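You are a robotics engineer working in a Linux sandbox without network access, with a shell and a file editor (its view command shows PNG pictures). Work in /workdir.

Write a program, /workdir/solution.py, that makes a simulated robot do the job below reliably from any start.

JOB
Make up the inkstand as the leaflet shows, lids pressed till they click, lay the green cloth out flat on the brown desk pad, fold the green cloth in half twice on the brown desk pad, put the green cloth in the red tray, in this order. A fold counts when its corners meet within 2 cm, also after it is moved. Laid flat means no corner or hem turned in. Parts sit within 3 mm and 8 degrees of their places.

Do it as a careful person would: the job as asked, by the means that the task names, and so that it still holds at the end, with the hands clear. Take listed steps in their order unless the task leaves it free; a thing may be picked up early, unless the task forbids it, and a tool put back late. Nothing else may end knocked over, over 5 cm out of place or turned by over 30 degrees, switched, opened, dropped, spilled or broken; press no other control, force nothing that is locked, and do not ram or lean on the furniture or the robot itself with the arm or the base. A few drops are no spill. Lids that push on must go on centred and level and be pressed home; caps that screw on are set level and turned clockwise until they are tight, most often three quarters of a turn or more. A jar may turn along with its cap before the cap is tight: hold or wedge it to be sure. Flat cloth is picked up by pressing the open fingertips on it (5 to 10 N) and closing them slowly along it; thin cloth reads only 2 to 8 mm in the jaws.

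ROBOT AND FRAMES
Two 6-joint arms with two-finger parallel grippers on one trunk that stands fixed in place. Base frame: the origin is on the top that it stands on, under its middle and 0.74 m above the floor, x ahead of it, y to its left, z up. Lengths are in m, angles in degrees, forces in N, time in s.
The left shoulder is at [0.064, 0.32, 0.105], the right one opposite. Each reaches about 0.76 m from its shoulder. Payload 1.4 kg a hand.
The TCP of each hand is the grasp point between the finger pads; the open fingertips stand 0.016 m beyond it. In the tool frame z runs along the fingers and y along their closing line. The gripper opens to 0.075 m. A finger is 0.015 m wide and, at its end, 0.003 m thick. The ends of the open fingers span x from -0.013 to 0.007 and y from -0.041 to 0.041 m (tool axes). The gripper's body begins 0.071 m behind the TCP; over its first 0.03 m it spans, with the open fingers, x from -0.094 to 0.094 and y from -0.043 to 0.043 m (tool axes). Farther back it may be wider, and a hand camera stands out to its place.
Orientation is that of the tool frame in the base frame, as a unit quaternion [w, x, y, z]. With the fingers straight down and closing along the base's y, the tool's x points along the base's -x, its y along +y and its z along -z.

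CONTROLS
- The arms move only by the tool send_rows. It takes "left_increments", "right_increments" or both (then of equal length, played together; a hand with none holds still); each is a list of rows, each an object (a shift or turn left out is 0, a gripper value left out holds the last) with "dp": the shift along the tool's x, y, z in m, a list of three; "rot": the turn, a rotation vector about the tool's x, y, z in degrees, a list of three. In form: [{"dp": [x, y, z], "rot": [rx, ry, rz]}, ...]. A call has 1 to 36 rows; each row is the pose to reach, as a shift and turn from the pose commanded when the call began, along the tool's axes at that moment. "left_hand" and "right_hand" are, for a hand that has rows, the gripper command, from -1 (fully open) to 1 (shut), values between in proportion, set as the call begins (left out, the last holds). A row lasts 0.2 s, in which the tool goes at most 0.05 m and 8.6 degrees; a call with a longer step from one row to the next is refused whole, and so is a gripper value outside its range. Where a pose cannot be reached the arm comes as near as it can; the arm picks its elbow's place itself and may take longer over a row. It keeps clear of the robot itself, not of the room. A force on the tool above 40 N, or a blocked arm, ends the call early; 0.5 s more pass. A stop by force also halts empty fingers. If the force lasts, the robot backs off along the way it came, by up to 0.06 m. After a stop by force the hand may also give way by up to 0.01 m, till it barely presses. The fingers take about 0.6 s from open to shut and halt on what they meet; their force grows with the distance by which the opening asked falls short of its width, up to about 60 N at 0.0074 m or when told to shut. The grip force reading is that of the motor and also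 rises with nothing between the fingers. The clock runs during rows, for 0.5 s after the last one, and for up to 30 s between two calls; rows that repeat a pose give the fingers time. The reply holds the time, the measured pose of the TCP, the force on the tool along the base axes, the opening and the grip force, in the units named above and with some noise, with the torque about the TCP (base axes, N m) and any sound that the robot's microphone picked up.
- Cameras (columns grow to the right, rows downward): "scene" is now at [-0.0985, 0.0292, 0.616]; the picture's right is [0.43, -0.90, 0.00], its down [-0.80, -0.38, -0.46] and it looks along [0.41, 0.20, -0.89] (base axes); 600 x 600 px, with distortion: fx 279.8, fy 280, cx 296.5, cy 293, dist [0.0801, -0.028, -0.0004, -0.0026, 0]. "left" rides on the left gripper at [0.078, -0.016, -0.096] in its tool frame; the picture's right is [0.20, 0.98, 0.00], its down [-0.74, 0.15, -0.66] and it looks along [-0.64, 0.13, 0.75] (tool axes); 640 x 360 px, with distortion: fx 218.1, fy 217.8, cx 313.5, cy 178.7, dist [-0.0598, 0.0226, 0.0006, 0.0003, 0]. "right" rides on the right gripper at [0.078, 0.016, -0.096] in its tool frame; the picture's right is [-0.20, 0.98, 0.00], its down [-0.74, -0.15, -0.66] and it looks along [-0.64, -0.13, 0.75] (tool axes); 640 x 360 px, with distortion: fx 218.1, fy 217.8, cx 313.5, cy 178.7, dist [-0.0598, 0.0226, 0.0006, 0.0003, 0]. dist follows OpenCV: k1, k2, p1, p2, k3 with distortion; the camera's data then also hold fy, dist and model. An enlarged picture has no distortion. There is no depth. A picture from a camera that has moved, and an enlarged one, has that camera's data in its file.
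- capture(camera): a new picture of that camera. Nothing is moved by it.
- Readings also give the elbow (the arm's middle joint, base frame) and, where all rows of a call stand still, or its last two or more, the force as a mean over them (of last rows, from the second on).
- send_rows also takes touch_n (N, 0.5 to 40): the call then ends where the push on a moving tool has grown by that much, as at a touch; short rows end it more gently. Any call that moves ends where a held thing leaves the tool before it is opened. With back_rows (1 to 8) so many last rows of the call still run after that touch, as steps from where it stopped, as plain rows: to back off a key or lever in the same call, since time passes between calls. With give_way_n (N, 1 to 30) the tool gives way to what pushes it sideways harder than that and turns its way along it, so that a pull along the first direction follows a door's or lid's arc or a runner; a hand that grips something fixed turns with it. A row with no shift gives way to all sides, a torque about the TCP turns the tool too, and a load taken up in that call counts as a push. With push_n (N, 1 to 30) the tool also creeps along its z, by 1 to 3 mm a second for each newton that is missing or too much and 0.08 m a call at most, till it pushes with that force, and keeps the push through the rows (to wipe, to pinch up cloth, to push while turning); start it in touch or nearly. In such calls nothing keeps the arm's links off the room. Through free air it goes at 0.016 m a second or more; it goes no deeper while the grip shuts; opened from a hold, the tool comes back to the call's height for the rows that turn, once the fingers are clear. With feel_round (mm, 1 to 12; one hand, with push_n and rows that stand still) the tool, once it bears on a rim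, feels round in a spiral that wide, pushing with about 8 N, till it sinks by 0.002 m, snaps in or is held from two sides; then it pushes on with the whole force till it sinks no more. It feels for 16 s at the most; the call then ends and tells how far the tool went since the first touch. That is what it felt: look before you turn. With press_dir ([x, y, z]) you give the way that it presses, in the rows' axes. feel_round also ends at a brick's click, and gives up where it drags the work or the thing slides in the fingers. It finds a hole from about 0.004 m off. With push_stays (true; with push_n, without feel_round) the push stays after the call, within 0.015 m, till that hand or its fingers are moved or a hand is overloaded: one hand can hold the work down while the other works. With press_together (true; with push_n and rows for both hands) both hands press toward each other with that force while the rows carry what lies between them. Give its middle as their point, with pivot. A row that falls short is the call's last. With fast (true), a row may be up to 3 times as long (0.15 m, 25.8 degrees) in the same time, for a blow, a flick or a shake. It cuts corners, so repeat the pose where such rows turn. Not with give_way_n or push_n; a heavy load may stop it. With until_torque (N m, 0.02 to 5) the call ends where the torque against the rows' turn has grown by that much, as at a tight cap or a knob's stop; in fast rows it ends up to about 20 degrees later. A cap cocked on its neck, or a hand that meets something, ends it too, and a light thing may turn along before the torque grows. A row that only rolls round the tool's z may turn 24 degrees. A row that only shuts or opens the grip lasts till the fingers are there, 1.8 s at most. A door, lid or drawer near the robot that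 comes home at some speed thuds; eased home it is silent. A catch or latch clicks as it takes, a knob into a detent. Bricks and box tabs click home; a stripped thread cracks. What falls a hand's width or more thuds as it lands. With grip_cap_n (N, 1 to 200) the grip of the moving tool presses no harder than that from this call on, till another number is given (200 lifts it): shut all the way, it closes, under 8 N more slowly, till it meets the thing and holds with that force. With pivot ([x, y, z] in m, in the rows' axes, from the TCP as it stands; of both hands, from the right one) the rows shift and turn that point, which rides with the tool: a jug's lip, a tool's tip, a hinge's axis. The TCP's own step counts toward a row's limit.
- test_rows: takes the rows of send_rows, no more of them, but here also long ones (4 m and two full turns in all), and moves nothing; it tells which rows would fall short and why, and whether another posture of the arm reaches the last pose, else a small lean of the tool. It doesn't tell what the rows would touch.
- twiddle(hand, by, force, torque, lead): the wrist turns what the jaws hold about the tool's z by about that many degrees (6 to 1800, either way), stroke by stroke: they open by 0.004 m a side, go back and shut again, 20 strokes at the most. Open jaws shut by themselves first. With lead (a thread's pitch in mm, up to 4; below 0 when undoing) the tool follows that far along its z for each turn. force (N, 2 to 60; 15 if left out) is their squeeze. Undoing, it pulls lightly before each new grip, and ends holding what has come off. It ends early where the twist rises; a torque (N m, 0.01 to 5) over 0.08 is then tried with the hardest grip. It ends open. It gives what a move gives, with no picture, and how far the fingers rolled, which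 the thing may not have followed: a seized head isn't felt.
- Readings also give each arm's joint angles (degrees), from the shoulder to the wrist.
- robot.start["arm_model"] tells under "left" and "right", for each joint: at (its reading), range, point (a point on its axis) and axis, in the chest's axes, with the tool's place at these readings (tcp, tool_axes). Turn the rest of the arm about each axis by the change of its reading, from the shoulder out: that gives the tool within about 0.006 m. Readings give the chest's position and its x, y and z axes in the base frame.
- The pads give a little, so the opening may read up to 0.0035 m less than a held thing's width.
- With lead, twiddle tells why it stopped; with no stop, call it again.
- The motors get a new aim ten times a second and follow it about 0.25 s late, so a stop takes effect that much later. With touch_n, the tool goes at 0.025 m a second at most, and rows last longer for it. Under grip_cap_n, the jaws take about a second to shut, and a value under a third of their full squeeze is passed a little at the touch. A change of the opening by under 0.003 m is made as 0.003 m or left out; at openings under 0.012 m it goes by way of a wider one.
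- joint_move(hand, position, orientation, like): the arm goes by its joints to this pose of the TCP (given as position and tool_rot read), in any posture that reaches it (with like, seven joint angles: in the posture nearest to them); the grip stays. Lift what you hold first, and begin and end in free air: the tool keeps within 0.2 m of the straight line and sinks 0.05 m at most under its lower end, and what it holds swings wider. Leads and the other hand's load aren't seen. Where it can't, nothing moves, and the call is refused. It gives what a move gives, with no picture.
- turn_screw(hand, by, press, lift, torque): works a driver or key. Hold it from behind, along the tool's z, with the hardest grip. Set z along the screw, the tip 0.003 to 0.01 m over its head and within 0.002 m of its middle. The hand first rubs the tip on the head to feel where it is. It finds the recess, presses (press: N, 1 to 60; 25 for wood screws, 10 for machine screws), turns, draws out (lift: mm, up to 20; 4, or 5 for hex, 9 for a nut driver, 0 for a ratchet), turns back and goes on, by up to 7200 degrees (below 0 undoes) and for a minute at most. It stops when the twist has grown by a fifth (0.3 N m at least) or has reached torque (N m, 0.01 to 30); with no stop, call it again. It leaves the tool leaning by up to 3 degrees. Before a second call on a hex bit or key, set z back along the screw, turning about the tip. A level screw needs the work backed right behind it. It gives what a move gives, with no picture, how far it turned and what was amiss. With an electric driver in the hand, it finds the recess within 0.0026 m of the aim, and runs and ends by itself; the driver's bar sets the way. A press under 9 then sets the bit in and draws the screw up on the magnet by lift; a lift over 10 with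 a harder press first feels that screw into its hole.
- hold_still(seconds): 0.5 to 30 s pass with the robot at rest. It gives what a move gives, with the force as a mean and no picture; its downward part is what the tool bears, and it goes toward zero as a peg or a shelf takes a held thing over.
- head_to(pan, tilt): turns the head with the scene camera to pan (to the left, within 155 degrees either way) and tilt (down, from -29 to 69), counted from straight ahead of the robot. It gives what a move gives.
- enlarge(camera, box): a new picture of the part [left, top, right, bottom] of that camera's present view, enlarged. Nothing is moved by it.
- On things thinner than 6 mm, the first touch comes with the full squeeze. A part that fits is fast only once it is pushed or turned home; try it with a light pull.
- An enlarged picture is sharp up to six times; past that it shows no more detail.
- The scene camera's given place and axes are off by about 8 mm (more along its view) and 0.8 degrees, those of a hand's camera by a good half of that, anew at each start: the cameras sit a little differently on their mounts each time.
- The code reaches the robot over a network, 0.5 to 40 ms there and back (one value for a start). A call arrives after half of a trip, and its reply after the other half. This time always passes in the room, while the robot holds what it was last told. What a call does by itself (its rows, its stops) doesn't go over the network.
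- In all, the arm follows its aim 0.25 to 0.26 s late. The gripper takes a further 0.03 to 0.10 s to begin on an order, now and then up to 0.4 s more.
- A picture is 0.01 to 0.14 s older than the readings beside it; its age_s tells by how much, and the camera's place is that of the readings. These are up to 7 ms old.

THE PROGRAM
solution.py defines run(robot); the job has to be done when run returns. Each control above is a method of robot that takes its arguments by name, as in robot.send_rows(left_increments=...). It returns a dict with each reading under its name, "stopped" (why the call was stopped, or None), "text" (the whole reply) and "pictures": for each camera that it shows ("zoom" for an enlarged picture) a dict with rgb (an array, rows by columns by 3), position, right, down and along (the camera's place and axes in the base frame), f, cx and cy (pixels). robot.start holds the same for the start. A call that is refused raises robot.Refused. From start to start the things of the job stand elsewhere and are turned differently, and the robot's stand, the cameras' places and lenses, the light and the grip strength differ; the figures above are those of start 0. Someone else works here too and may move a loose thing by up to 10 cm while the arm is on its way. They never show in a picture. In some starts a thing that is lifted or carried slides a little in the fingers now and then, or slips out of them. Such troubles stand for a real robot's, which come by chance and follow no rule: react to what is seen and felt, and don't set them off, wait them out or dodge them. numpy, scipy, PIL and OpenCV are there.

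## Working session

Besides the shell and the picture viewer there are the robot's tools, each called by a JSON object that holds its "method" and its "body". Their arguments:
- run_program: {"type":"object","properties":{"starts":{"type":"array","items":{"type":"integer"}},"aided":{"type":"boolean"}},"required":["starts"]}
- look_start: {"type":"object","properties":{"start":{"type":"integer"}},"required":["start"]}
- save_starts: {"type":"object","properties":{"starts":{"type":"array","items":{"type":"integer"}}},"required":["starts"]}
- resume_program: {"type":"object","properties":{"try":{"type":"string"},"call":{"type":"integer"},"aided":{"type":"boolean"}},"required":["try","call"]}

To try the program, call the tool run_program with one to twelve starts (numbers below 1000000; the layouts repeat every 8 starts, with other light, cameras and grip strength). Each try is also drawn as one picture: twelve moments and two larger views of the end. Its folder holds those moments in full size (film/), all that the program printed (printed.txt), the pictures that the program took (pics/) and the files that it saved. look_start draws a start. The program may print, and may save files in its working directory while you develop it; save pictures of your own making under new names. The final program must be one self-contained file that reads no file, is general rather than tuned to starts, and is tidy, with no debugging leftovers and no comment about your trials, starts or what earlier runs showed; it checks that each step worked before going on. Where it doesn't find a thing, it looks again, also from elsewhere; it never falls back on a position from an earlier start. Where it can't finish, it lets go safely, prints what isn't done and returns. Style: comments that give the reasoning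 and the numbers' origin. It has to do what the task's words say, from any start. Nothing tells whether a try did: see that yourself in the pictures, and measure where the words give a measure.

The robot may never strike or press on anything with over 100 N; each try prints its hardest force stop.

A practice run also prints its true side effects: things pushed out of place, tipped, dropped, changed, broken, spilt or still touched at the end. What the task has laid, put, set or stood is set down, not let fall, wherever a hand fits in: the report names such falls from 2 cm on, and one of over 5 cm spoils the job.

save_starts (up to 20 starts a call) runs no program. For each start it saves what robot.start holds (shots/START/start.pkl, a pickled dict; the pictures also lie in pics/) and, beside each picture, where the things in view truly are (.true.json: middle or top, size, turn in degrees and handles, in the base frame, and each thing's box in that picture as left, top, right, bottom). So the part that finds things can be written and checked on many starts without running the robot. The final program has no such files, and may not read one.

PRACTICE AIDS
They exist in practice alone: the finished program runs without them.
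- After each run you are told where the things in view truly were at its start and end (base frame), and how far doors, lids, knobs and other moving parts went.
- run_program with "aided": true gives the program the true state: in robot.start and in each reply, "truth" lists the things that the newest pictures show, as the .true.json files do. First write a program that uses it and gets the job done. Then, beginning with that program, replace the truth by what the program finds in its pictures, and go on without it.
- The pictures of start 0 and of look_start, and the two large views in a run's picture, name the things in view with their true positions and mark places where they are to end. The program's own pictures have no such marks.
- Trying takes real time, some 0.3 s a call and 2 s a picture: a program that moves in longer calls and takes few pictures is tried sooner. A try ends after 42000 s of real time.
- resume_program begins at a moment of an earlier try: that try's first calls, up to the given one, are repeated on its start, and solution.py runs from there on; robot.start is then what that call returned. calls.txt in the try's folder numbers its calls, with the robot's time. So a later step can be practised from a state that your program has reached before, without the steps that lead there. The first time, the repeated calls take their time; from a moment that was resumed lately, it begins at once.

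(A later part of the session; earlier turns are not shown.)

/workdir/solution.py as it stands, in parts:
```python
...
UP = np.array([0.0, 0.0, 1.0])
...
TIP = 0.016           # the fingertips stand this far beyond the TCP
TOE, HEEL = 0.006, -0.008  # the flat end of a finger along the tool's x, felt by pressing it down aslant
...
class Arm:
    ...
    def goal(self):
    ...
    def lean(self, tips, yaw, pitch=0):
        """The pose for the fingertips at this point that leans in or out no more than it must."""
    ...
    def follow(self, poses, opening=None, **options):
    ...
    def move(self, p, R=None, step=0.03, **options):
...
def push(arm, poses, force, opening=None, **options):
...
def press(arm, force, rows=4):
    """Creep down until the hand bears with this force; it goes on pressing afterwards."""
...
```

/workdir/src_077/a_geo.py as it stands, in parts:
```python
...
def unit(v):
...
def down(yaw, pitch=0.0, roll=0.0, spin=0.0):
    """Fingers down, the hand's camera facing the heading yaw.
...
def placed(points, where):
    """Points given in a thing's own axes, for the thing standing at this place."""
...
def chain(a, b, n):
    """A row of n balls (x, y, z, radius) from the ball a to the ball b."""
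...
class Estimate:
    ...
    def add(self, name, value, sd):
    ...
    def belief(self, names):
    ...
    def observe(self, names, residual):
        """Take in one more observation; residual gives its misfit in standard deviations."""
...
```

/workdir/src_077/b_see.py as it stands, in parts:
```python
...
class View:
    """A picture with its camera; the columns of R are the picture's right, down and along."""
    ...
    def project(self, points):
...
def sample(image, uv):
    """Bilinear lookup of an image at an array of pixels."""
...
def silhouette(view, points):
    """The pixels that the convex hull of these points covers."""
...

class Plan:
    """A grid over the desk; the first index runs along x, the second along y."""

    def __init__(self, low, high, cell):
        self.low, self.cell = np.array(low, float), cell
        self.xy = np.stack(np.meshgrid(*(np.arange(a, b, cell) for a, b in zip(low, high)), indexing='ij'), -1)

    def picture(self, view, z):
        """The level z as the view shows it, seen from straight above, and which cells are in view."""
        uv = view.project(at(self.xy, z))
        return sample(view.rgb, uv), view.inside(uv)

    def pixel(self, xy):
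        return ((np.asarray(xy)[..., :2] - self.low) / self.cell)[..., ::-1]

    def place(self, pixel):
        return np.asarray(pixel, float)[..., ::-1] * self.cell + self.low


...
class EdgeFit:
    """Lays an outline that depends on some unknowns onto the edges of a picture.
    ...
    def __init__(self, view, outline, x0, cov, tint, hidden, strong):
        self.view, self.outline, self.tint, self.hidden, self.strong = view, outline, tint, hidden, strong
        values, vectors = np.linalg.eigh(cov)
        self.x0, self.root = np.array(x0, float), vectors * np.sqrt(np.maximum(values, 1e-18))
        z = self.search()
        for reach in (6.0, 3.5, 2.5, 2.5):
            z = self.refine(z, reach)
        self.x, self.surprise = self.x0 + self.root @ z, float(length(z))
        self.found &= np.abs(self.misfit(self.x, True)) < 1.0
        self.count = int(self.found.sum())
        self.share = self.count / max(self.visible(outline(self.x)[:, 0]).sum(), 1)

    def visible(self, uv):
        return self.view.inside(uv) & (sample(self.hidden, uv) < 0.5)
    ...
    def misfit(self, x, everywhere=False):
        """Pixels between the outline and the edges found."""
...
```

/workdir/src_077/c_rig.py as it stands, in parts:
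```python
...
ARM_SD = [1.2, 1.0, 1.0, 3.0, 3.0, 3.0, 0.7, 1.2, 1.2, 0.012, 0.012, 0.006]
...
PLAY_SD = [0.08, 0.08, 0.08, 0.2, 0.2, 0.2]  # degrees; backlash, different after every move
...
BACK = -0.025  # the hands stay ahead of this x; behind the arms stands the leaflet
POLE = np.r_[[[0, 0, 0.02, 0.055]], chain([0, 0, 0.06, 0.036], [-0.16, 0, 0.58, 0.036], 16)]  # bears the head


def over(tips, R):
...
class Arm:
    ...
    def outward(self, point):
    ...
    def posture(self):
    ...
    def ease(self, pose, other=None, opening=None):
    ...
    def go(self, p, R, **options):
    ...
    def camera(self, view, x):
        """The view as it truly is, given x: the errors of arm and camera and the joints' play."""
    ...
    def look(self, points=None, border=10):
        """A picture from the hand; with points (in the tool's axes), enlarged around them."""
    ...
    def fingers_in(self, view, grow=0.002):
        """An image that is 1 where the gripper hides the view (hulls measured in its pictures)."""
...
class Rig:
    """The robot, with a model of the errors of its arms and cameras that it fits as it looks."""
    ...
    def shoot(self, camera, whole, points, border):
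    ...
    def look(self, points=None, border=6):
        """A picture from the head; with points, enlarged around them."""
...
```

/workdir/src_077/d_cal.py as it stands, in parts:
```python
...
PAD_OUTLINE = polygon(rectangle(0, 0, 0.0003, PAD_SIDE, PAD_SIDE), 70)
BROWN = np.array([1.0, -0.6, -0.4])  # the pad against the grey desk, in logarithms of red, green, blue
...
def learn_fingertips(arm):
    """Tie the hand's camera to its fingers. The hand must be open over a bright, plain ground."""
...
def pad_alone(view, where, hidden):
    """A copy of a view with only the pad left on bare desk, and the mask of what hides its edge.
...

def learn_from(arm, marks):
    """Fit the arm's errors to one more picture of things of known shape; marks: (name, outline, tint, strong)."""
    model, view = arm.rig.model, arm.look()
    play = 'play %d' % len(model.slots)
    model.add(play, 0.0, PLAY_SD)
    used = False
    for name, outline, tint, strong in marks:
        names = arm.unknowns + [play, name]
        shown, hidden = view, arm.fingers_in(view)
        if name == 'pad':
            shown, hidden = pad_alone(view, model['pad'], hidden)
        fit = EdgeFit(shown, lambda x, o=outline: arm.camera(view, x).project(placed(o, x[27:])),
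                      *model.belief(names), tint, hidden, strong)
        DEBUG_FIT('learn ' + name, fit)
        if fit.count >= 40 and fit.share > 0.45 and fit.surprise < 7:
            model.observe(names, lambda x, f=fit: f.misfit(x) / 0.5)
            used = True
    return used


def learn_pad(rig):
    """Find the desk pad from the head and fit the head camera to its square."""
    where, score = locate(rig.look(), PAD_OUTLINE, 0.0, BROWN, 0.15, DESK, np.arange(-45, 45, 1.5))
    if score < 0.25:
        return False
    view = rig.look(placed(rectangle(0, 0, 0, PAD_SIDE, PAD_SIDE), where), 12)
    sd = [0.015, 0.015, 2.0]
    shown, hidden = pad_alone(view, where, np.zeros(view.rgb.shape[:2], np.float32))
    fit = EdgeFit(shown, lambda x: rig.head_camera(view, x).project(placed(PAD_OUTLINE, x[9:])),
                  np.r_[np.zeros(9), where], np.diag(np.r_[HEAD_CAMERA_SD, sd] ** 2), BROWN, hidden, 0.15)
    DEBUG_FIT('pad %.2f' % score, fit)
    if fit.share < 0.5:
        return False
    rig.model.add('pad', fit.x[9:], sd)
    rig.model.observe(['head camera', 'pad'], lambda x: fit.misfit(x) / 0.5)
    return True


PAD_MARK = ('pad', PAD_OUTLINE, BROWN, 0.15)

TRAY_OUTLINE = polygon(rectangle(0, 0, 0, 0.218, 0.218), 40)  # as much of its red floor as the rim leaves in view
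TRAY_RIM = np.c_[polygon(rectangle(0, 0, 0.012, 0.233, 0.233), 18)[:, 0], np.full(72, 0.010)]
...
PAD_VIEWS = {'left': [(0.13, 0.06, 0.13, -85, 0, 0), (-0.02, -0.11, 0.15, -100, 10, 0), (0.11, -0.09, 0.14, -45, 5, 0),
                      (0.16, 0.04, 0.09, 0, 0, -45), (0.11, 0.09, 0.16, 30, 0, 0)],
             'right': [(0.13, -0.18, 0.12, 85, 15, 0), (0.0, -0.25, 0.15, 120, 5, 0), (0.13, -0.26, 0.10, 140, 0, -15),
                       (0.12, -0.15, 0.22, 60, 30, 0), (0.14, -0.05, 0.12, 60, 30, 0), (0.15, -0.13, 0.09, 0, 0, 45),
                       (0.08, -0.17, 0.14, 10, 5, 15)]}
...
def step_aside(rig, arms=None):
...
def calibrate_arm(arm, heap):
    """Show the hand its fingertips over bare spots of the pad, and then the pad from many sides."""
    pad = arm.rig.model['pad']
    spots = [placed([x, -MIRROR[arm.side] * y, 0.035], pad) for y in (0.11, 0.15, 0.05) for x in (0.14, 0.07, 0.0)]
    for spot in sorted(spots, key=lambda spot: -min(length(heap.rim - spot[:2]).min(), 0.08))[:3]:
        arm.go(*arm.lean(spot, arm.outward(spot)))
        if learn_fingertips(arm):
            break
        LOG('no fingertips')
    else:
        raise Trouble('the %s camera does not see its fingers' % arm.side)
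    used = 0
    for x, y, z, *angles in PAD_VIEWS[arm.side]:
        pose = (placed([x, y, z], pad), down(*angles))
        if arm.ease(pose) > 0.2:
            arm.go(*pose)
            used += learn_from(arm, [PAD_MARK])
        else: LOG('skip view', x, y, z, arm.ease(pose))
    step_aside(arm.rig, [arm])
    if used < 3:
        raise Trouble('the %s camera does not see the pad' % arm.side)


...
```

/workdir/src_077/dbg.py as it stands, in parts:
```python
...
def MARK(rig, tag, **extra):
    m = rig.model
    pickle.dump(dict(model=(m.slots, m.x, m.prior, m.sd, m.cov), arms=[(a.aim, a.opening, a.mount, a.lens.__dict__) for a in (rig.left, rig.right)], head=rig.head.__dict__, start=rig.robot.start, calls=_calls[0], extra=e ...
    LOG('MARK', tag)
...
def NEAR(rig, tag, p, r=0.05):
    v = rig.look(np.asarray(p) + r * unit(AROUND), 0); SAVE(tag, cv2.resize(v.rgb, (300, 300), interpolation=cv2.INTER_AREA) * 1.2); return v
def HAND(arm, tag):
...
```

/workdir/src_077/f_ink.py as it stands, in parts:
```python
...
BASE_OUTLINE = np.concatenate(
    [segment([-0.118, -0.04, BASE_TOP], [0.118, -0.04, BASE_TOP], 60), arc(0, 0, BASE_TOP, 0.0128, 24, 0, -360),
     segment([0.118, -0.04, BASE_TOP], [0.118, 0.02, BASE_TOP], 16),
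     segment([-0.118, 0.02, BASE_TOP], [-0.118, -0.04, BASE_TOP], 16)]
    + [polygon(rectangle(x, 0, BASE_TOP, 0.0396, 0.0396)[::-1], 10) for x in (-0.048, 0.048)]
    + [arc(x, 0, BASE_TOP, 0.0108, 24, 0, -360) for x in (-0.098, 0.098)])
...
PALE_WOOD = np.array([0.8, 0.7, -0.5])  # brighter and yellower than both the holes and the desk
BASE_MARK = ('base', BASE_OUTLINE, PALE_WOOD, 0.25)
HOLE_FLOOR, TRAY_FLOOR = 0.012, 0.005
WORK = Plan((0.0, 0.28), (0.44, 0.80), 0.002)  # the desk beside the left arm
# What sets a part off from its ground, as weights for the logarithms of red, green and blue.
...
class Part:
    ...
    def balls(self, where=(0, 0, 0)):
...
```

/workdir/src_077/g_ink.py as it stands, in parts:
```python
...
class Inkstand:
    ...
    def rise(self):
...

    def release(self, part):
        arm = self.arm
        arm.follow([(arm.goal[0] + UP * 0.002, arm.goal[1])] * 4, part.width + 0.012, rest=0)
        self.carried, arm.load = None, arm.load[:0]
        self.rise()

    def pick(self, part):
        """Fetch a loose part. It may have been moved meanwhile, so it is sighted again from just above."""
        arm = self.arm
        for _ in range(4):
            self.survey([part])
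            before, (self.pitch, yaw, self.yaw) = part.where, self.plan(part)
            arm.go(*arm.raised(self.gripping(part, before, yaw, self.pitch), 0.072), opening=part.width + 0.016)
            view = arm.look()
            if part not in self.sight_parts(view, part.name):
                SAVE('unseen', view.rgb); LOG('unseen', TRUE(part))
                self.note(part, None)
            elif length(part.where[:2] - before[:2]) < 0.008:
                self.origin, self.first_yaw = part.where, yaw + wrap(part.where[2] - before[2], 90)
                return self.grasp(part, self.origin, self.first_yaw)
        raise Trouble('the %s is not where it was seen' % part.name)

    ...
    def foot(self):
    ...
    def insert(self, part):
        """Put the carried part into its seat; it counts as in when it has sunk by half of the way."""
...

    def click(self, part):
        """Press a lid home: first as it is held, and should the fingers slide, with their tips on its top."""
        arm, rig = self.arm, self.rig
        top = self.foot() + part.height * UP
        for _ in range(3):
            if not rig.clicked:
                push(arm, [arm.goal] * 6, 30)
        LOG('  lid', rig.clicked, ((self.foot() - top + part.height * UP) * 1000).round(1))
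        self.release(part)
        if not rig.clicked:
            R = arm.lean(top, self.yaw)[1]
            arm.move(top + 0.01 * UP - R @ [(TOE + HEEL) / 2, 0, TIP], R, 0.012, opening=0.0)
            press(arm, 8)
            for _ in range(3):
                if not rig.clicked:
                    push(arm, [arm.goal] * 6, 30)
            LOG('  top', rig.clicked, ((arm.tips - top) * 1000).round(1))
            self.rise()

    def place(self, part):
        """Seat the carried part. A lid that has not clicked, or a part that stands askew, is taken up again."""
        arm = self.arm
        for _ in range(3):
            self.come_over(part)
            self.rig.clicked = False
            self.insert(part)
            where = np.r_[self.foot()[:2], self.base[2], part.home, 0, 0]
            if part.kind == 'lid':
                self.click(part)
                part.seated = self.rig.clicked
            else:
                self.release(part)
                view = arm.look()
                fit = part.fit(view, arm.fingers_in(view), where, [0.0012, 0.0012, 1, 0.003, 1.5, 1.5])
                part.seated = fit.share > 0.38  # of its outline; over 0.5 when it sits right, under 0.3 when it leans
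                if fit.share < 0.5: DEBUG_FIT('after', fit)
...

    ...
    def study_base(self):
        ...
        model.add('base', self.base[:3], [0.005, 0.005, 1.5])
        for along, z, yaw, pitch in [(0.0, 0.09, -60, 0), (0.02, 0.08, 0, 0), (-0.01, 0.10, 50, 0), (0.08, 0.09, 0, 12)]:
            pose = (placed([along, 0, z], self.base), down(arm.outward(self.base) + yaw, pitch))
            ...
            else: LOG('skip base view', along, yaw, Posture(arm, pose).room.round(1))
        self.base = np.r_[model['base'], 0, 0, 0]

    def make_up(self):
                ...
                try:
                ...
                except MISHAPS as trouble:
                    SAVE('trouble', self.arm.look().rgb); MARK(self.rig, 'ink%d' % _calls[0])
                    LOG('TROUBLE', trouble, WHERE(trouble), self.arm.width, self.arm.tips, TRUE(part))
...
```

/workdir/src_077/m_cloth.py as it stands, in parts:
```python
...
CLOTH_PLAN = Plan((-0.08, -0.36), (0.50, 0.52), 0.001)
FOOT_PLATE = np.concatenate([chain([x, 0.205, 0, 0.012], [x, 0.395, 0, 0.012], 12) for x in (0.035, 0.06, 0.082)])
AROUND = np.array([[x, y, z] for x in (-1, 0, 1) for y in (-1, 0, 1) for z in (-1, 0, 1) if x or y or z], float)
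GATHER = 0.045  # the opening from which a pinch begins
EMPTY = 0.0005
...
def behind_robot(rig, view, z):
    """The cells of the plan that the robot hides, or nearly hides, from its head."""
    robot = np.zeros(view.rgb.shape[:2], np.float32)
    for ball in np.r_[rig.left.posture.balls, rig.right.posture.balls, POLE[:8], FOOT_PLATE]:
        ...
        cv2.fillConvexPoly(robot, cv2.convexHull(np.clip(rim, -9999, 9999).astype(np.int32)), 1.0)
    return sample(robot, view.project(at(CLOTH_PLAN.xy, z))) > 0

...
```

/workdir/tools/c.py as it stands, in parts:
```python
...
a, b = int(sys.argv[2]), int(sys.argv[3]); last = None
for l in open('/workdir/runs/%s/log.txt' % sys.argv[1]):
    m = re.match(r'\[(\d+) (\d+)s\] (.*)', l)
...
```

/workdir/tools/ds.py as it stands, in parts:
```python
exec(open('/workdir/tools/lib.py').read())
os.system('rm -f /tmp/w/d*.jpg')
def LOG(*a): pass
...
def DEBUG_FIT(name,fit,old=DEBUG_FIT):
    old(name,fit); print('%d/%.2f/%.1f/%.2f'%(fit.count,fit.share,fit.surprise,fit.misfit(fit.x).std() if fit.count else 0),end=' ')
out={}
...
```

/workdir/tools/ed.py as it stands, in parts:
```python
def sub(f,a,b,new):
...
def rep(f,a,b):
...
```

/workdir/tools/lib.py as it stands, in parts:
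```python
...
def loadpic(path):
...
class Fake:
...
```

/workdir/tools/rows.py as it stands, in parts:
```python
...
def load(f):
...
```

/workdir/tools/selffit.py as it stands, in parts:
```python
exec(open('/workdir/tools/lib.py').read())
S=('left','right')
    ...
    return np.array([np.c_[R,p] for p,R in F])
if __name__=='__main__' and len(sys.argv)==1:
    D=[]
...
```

```bash
cd /workdir && python3 - <<'E'
import sys; sys.path.insert(0,'tools')
from ed import *
sub('d_cal.py','def learn_from(','def learn_pad(','''def learn_from(arm, poses, name, outline, tint, strong):
    """Fit the arm's errors to its views, from these poses, of a thing of known shape; returns how many served.

    The clearest view is taken in first, which leaves the doubtful ones less play to settle on a wrong edge.
    """
    model, sights, used = arm.rig.model, [], 0
    for pose in poses:
        if arm.ease(pose) > 0.2:
            arm.go(*pose)
            view, play = arm.look(), 'play %d' % len(model.slots)
            model.add(play, 0.0, PLAY_SD)
            hidden = np.maximum(arm.fingers_in(view), behind(view, np.r_[FOOT_PLATE, POLE], 0.015))
            sights.append((arm.unknowns + [play, name], *(pad_alone(view, model[name], hidden) if name == 'pad' else (view, hidden))))

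    def fitted(names, view, hidden):
        return EdgeFit(view, lambda x: arm.camera(view, x).project(placed(outline, x[27:])), *model.belief(names), tint, hidden, strong)

    for sight in sorted(sights, key=lambda sight: -fitted(*sight).clarity):
        fit = fitted(*sight)
        DEBUG_FIT('learn ' + name, fit)
        if fit.count >= 40 and fit.share > 0.45 and fit.surprise < 10 * fit.share:
            model.observe(sight[0], lambda x, fit=fit: fit.misfit(x) / 0.5)
            used += 1
    return used


''')
rep('d_cal.py',"""PAD_MARK = ('pad', PAD_OUTLINE, BROWN, 0.15)

""","")
sub('d_cal.py','    used = 0\n    for x, y, z, *angles','    step_aside(arm.rig, [arm])','''    poses = [(placed([x, y, z], pad), down(*angles)) for x, y, z, *angles in PAD_VIEWS[arm.side]]
    used = learn_from(arm, poses, 'pad', PAD_OUTLINE, BROWN, 0.15)
''')
rep('f_ink.py',"BASE_MARK = ('base', BASE_OUTLINE, PALE_WOOD, 0.25)\n","")
sub('g_ink.py','        for along, z, yaw, pitch in [(0.0, 0.09','        self.base = np.r_[model','''        views = [(0.0, 0.09, -60, 0), (0.02, 0.08, 0, 0), (-0.01, 0.10, 50, 0), (0.08, 0.09, 0, 12)]
        poses = [(placed([along, 0, z], self.base), down(arm.outward(self.base) + yaw, pitch)) for along, z, yaw, pitch in views]
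        learn_from(arm, poses, 'base', BASE_OUTLINE, PALE_WOOD, 0.25)
''')
rep('b_see.py','''        self.share = self.count / max(self.visible(outline(self.x)[:, 0]).sum(), 1)
''','''        self.share = self.count / max(self.visible(outline(self.x)[:, 0]).sum(), 1)
        self.clarity = self.count * self.share ** 4
''')
rep('b_see.py','''class Plan:''','''AROUND = unit(np.array([way for way in itertools.product((-1.0, 0.0, 1.0), repeat=3) if any(way)]))


def behind(view, balls, margin):
    """An image that is 1 where these balls hide the view, or come within the margin of doing so."""
    hidden = np.zeros(view.rgb.shape[:2], np.float32)
    for *middle, radius in balls[(balls[:, :3] - view.p) @ view.R[:, 2] > balls[:, 3] + margin]:
        hidden[silhouette(view, middle + (radius + margin) * AROUND)] = 1
    return hidden


class Plan:''')
sub('m_cloth.py','FOOT_PLATE =','GATHER =','')
sub('m_cloth.py','    robot = np.zeros(view.rgb','    return sample(robot','''    robot = behind(view, np.r_[rig.left.posture.balls, rig.right.posture.balls, POLE[:8], FOOT_PLATE], 0.015)
''')
rep('c_rig.py','''  # bears the head
''','''  # bears the head
FOOT_PLATE = np.concatenate([chain([x, 0.205, 0, 0.012], [x, 0.395, 0, 0.012], 12) for x in (0.035, 0.06, 0.082)])  # the left arm's
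''')
E
cat > tools/replay.py <<'E'
exec(open('/workdir/tools/lib.py').read())
os.system('rm -f /tmp/w/d*.jpg')
LOG=lambda *a:None
def replay(run):
    d = pickle.load(open('/workdir/runs/%s/mark_cal.pkl'%run, 'rb')); rig = Rig(Fake(d['start']))
    fs=[f for f in sorted(glob.glob('/workdir/runs/%s/pics/*.png'%run)) if '000_' not in f]
    rig.shoot=lambda *a: View(loadpic(fs.pop(0)))
    rig.head=rig.shoot()
    learn_pad(rig)
    for arm in (rig.right,rig.left):
        arm.grip=arm.go=lambda *a,**k:None; arm.ease=lambda *a:1
        while arm.side not in fs[2]: fs.pop(0)
        ok=learn_fingertips(arm)
        n=len(list(itertools.takewhile(lambda f: arm.side in f, fs))); n=min(n,len(PAD_VIEWS[arm.side])-(arm.side=='left' and 'skip view' in open('/workdir/runs/%s/log.txt'%run).read()))
        learn_from(arm,[(0,0)]*n,'pad',PAD_OUTLINE,BROWN,0.15)
        print(ok,'|',end=' ')
    print('\n    ',(rig.model['left arm']/ARM_SD).round(1),'pad',rig.model['pad'])
    return rig
if __name__=='__main__':
    def DEBUG_FIT(name,fit,old=DEBUG_FIT):
        old(name,fit); print('%d/%.2f/%.1f'%(fit.count,fit.share,fit.surprise),end=' ')
    for r in sys.argv[1:]:
        print(r[-2:],end=' '); replay(r)
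E
(python3 tools/replay.py 077_start{29,24,25,26,27,28} > /tmp/r1.txt 2>&1 &  python3 tools/replay.py 077_start{30,31,32,33,34,35} > /tmp/r2.txt 2>&1; wait); cat /tmp/r1.txt /tmp/r2.txt
```

```text
29 208/0.86/0.7 96/0.99/0.6 84/1.00/0.5 77/1.00/1.4 72/1.00/0.4 64/1.00/0.4 119/0.70/1.5 75/0.71/0.7 True | 101/1.00/1.1 98/1.00/1.6 95/1.00/2.3 60/0.98/2.5 71/0.89/1.6 True | 
     [-1.1 -0.5  0.2 -0.2 -0.6  0.  -0.3  0.2  0.6 -0.4  0.5 -0.1] pad [0.1975 0.2194 0.5036]
24 245/0.88/1.8 112/1.00/1.2 110/1.00/0.9 92/1.00/1.3 88/1.00/0.9 140/0.76/2.3 115/0.70/1.1 73/0.46/2.6 True | 96/1.00/1.2 97/1.00/1.1 96/0.98/1.7 83/1.00/1.6 69/1.00/1.2 True | 
     [ 0.3 -0.5 -0.2 -0.8  0.1  0.9 -0.2  0.3  0.7 -0.3  0.5 -0.2] pad [ 0.208   0.2178 -0.2472]
25 245/0.88/1.3 117/1.00/1.1 116/0.99/1.3 104/1.00/1.2 96/1.00/0.8 84/1.00/1.4 99/0.93/1.1 120/0.69/1.1 True | 97/1.00/0.6 93/1.00/1.5 92/1.00/0.5 85/0.99/2.1 67/1.00/1.1 True | 
     [-0.1 -0.4 -0.1 -0.2  0.2 -0.1  0.   0.2  0.5 -0.4  0.3 -0.1] pad [ 0.198   0.2192 -0.1237]
26 230/0.84/1.4 90/0.99/1.4 110/0.93/1.4 73/1.00/1.1 86/0.87/0.8 114/0.74/1.5 115/0.79/1.5 93/0.60/1.9 True | 103/1.00/0.6 92/1.00/0.8 68/1.00/0.7 75/0.94/3.6 78/0.89/1.2 True | 
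     [-0.4 -0.7  0.4  0.1 -0.4 -0.8 -0.3  0.3  0.5  0.2 -0.4 -0.2] pad [ 0.2008  0.2099 -0.1179]
27 246/0.88/0.9 123/1.00/0.7 113/1.00/0.6 111/1.00/0.8 96/1.00/1.1 91/0.97/2.2 95/0.85/1.8 87/0.88/0.9 True | 98/1.00/1.3 95/0.99/1.3 82/1.00/1.1 71/1.00/1.0 True | 
     [ 0.3 -0.3 -0.5 -1.3  0.4  0.1 -0.3  0.1  0.5 -0.8 -0.1 -0.1] pad [ 0.2101  0.2137 -0.1354]
28 189/0.82/1.0 81/1.00/1.1 72/1.00/0.8 70/1.00/0.7 77/0.76/1.0 62/0.81/1.3 78/0.62/0.6 91/0.61/1.0 True | 79/1.00/1.2 72/1.00/1.8 70/1.00/1.0 66/1.00/3.3 54/0.98/1.2 True | 
     [ 0.4 -0.6  0.5  0.3  1.1 -0.2 -0.1  0.2  0.6  0.5 -0.3 -0.2] pad [ 0.2012  0.2154 -0.0688]
30 238/0.87/0.6 104/1.00/1.8 83/1.00/1.0 80/1.01/1.1 134/0.84/1.2 93/0.88/0.3 103/0.75/1.2 96/0.61/1.1 True | 99/1.00/0.6 97/1.00/1.9 91/1.00/1.8 80/1.00/2.3 69/1.00/0.8 True | 
     [-0.1 -0.4  0.4  1.   0.5  0.3 -0.5  0.6  1.1  1.  -0.6 -0.4] pad [0.1996 0.2107 0.2375]
31 211/0.86/1.0 74/1.00/1.0 70/1.00/1.1 78/1.00/0.5 81/0.92/0.6 138/0.79/0.9 100/0.81/0.6 82/0.65/1.2 True | 103/1.00/0.4 102/1.00/0.9 98/1.00/1.8 76/0.97/1.6 70/0.93/1.3 True | 
     [-0.3 -0.3  0.2 -0.1 -0.2 -0.4 -0.3  0.3  0.6 -0.1 -0.3 -0.1] pad [0.1998 0.2108 0.0034]
32 245/0.88/1.4 107/1.00/0.9 106/0.99/0.6 90/1.00/0.9 90/1.00/1.6 149/0.81/1.6 121/0.75/1.1 107/0.75/2.1 True | 96/1.00/1.0 95/1.00/1.1 95/1.00/1.7 84/1.00/1.2 68/1.00/0.8 True | 
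     [ 0.4 -0.3 -0.1 -0.8  0.1  0.9 -0.2  0.3  0.6 -0.6  0.1 -0.1] pad [ 0.2032  0.2129 -0.2387]
33 246/0.88/1.6 112/1.00/1.8 114/1.00/1.2 103/1.00/3.0 96/1.00/2.2 84/1.00/1.8 102/0.90/3.8 118/0.78/0.7 True | 105/1.00/0.3 102/1.00/1.6 94/1.00/1.2 88/1.00/1.7 74/1.00/0.6 True | 
     [ 0.  -0.3  0.  -0.2  0.2  0.1 -0.3  0.3  0.5 -0.2  0.1 -0.1] pad [0.2002 0.2165 0.0683]
34 229/0.84/0.8 86/1.00/2.0 100/0.93/1.2 75/1.00/0.7 80/0.88/0.6 121/0.76/1.1 91/0.75/0.9 67/0.51/1.6 True | 107/1.00/0.9 92/0.96/1.1 76/0.99/0.9 79/0.94/3.5 86/0.92/1.9 True | 
     [-0.5 -0.6  0.4  0.1 -0.4 -0.9 -0.7  0.4  0.6  0.5  0.5 -0.3] pad [0.2051 0.2211 0.151 ]
35 246/0.88/1.4 119/1.00/0.5 114/1.00/0.4 105/1.00/1.0 97/1.00/0.8 91/1.00/2.2 94/0.93/1.2 102/0.69/2.3 True | 96/0.99/2.1 80/1.00/1.5 70/1.00/1.3 84/0.90/1.1 True | 
     [-0.  -0.3 -0.4 -1.4  0.4  0.1 -0.5  0.2  0.4 -1.1 -0.2 -0. ] pad [0.2066 0.2138 0.1558]
```

```bash
cd /workdir && python3 - <<'E'
import sys; sys.path.insert(0,'tools')
from ed import *
rep('dbg.py',"more={k: v for k, v in rig.__dict__.items() if","more={k: {n: b for n, b in v.items() if isinstance(n, str)} | {'%s %s' % (n.name, n.slot): b for n, b in v.items() if not isinstance(n, str) and 'ink' not in extra} if k == 'obstacles' else v for k, v in rig.__dict__.items() if")
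rep('g_ink.py',"MARK(self.rig, 'ink%d' % _calls[0])","MARK(self.rig, 'ink%d' % _calls[0], ink=([(p.where, p.seated) for p in self.parts], self.base))")
sub('g_ink.py','    def release(','    def pick(','''    def release(self, part):
        arm = self.arm
        self.carried, arm.load = None, arm.load[:0]
        for _ in range(3):
            with contextlib.suppress(Trouble):  # a stop by force halts the fingers as well
                arm.follow([(arm.goal[0] + UP * 0.002, arm.goal[1])] * 4, part.width + 0.012, rest=0)
                break
        self.rise()

''')
sub('g_ink.py','    def click(','    def place(','''    def bear_down(self):
        """Press ever harder until a click is heard, and ease off again."""
        for force in (16, 23, 30, 30, 4):
            if force < 10 or not self.rig.clicked:
                with contextlib.suppress(Trouble):  # with the joints' friction, 30 N may read as the limit of 40
                    push(self.arm, [self.arm.goal] * 5, force)
                LOG('  bear', force, self.rig.clicked, self.arm.force)

    def click(self, part):
        """Press a lid home: first as it is held, and should the fingers slide, with their tips on its top."""
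        arm, top = self.arm, self.foot() + part.height * UP
        self.bear_down()
        self.release(part)
        if not self.rig.clicked:
            R = arm.lean(top, self.yaw)[1]
            arm.move(top + 0.01 * UP - R @ [(TOE + HEEL) / 2, 0, TIP], R, 0.012, opening=0.0)
            press(arm, 8)
            self.bear_down(); LOG('  top', self.rig.clicked, ((arm.tips - top) * 1000).round(1))
            self.rise()

''')
E
sed -i 's/ \* unit(AROUND)/ * AROUND/' src/dbg.py; tools/b.sh; python3 -m pyflakes solution.py 2>&1 | head
```

```text
python3.13: No module named pyflakes
```

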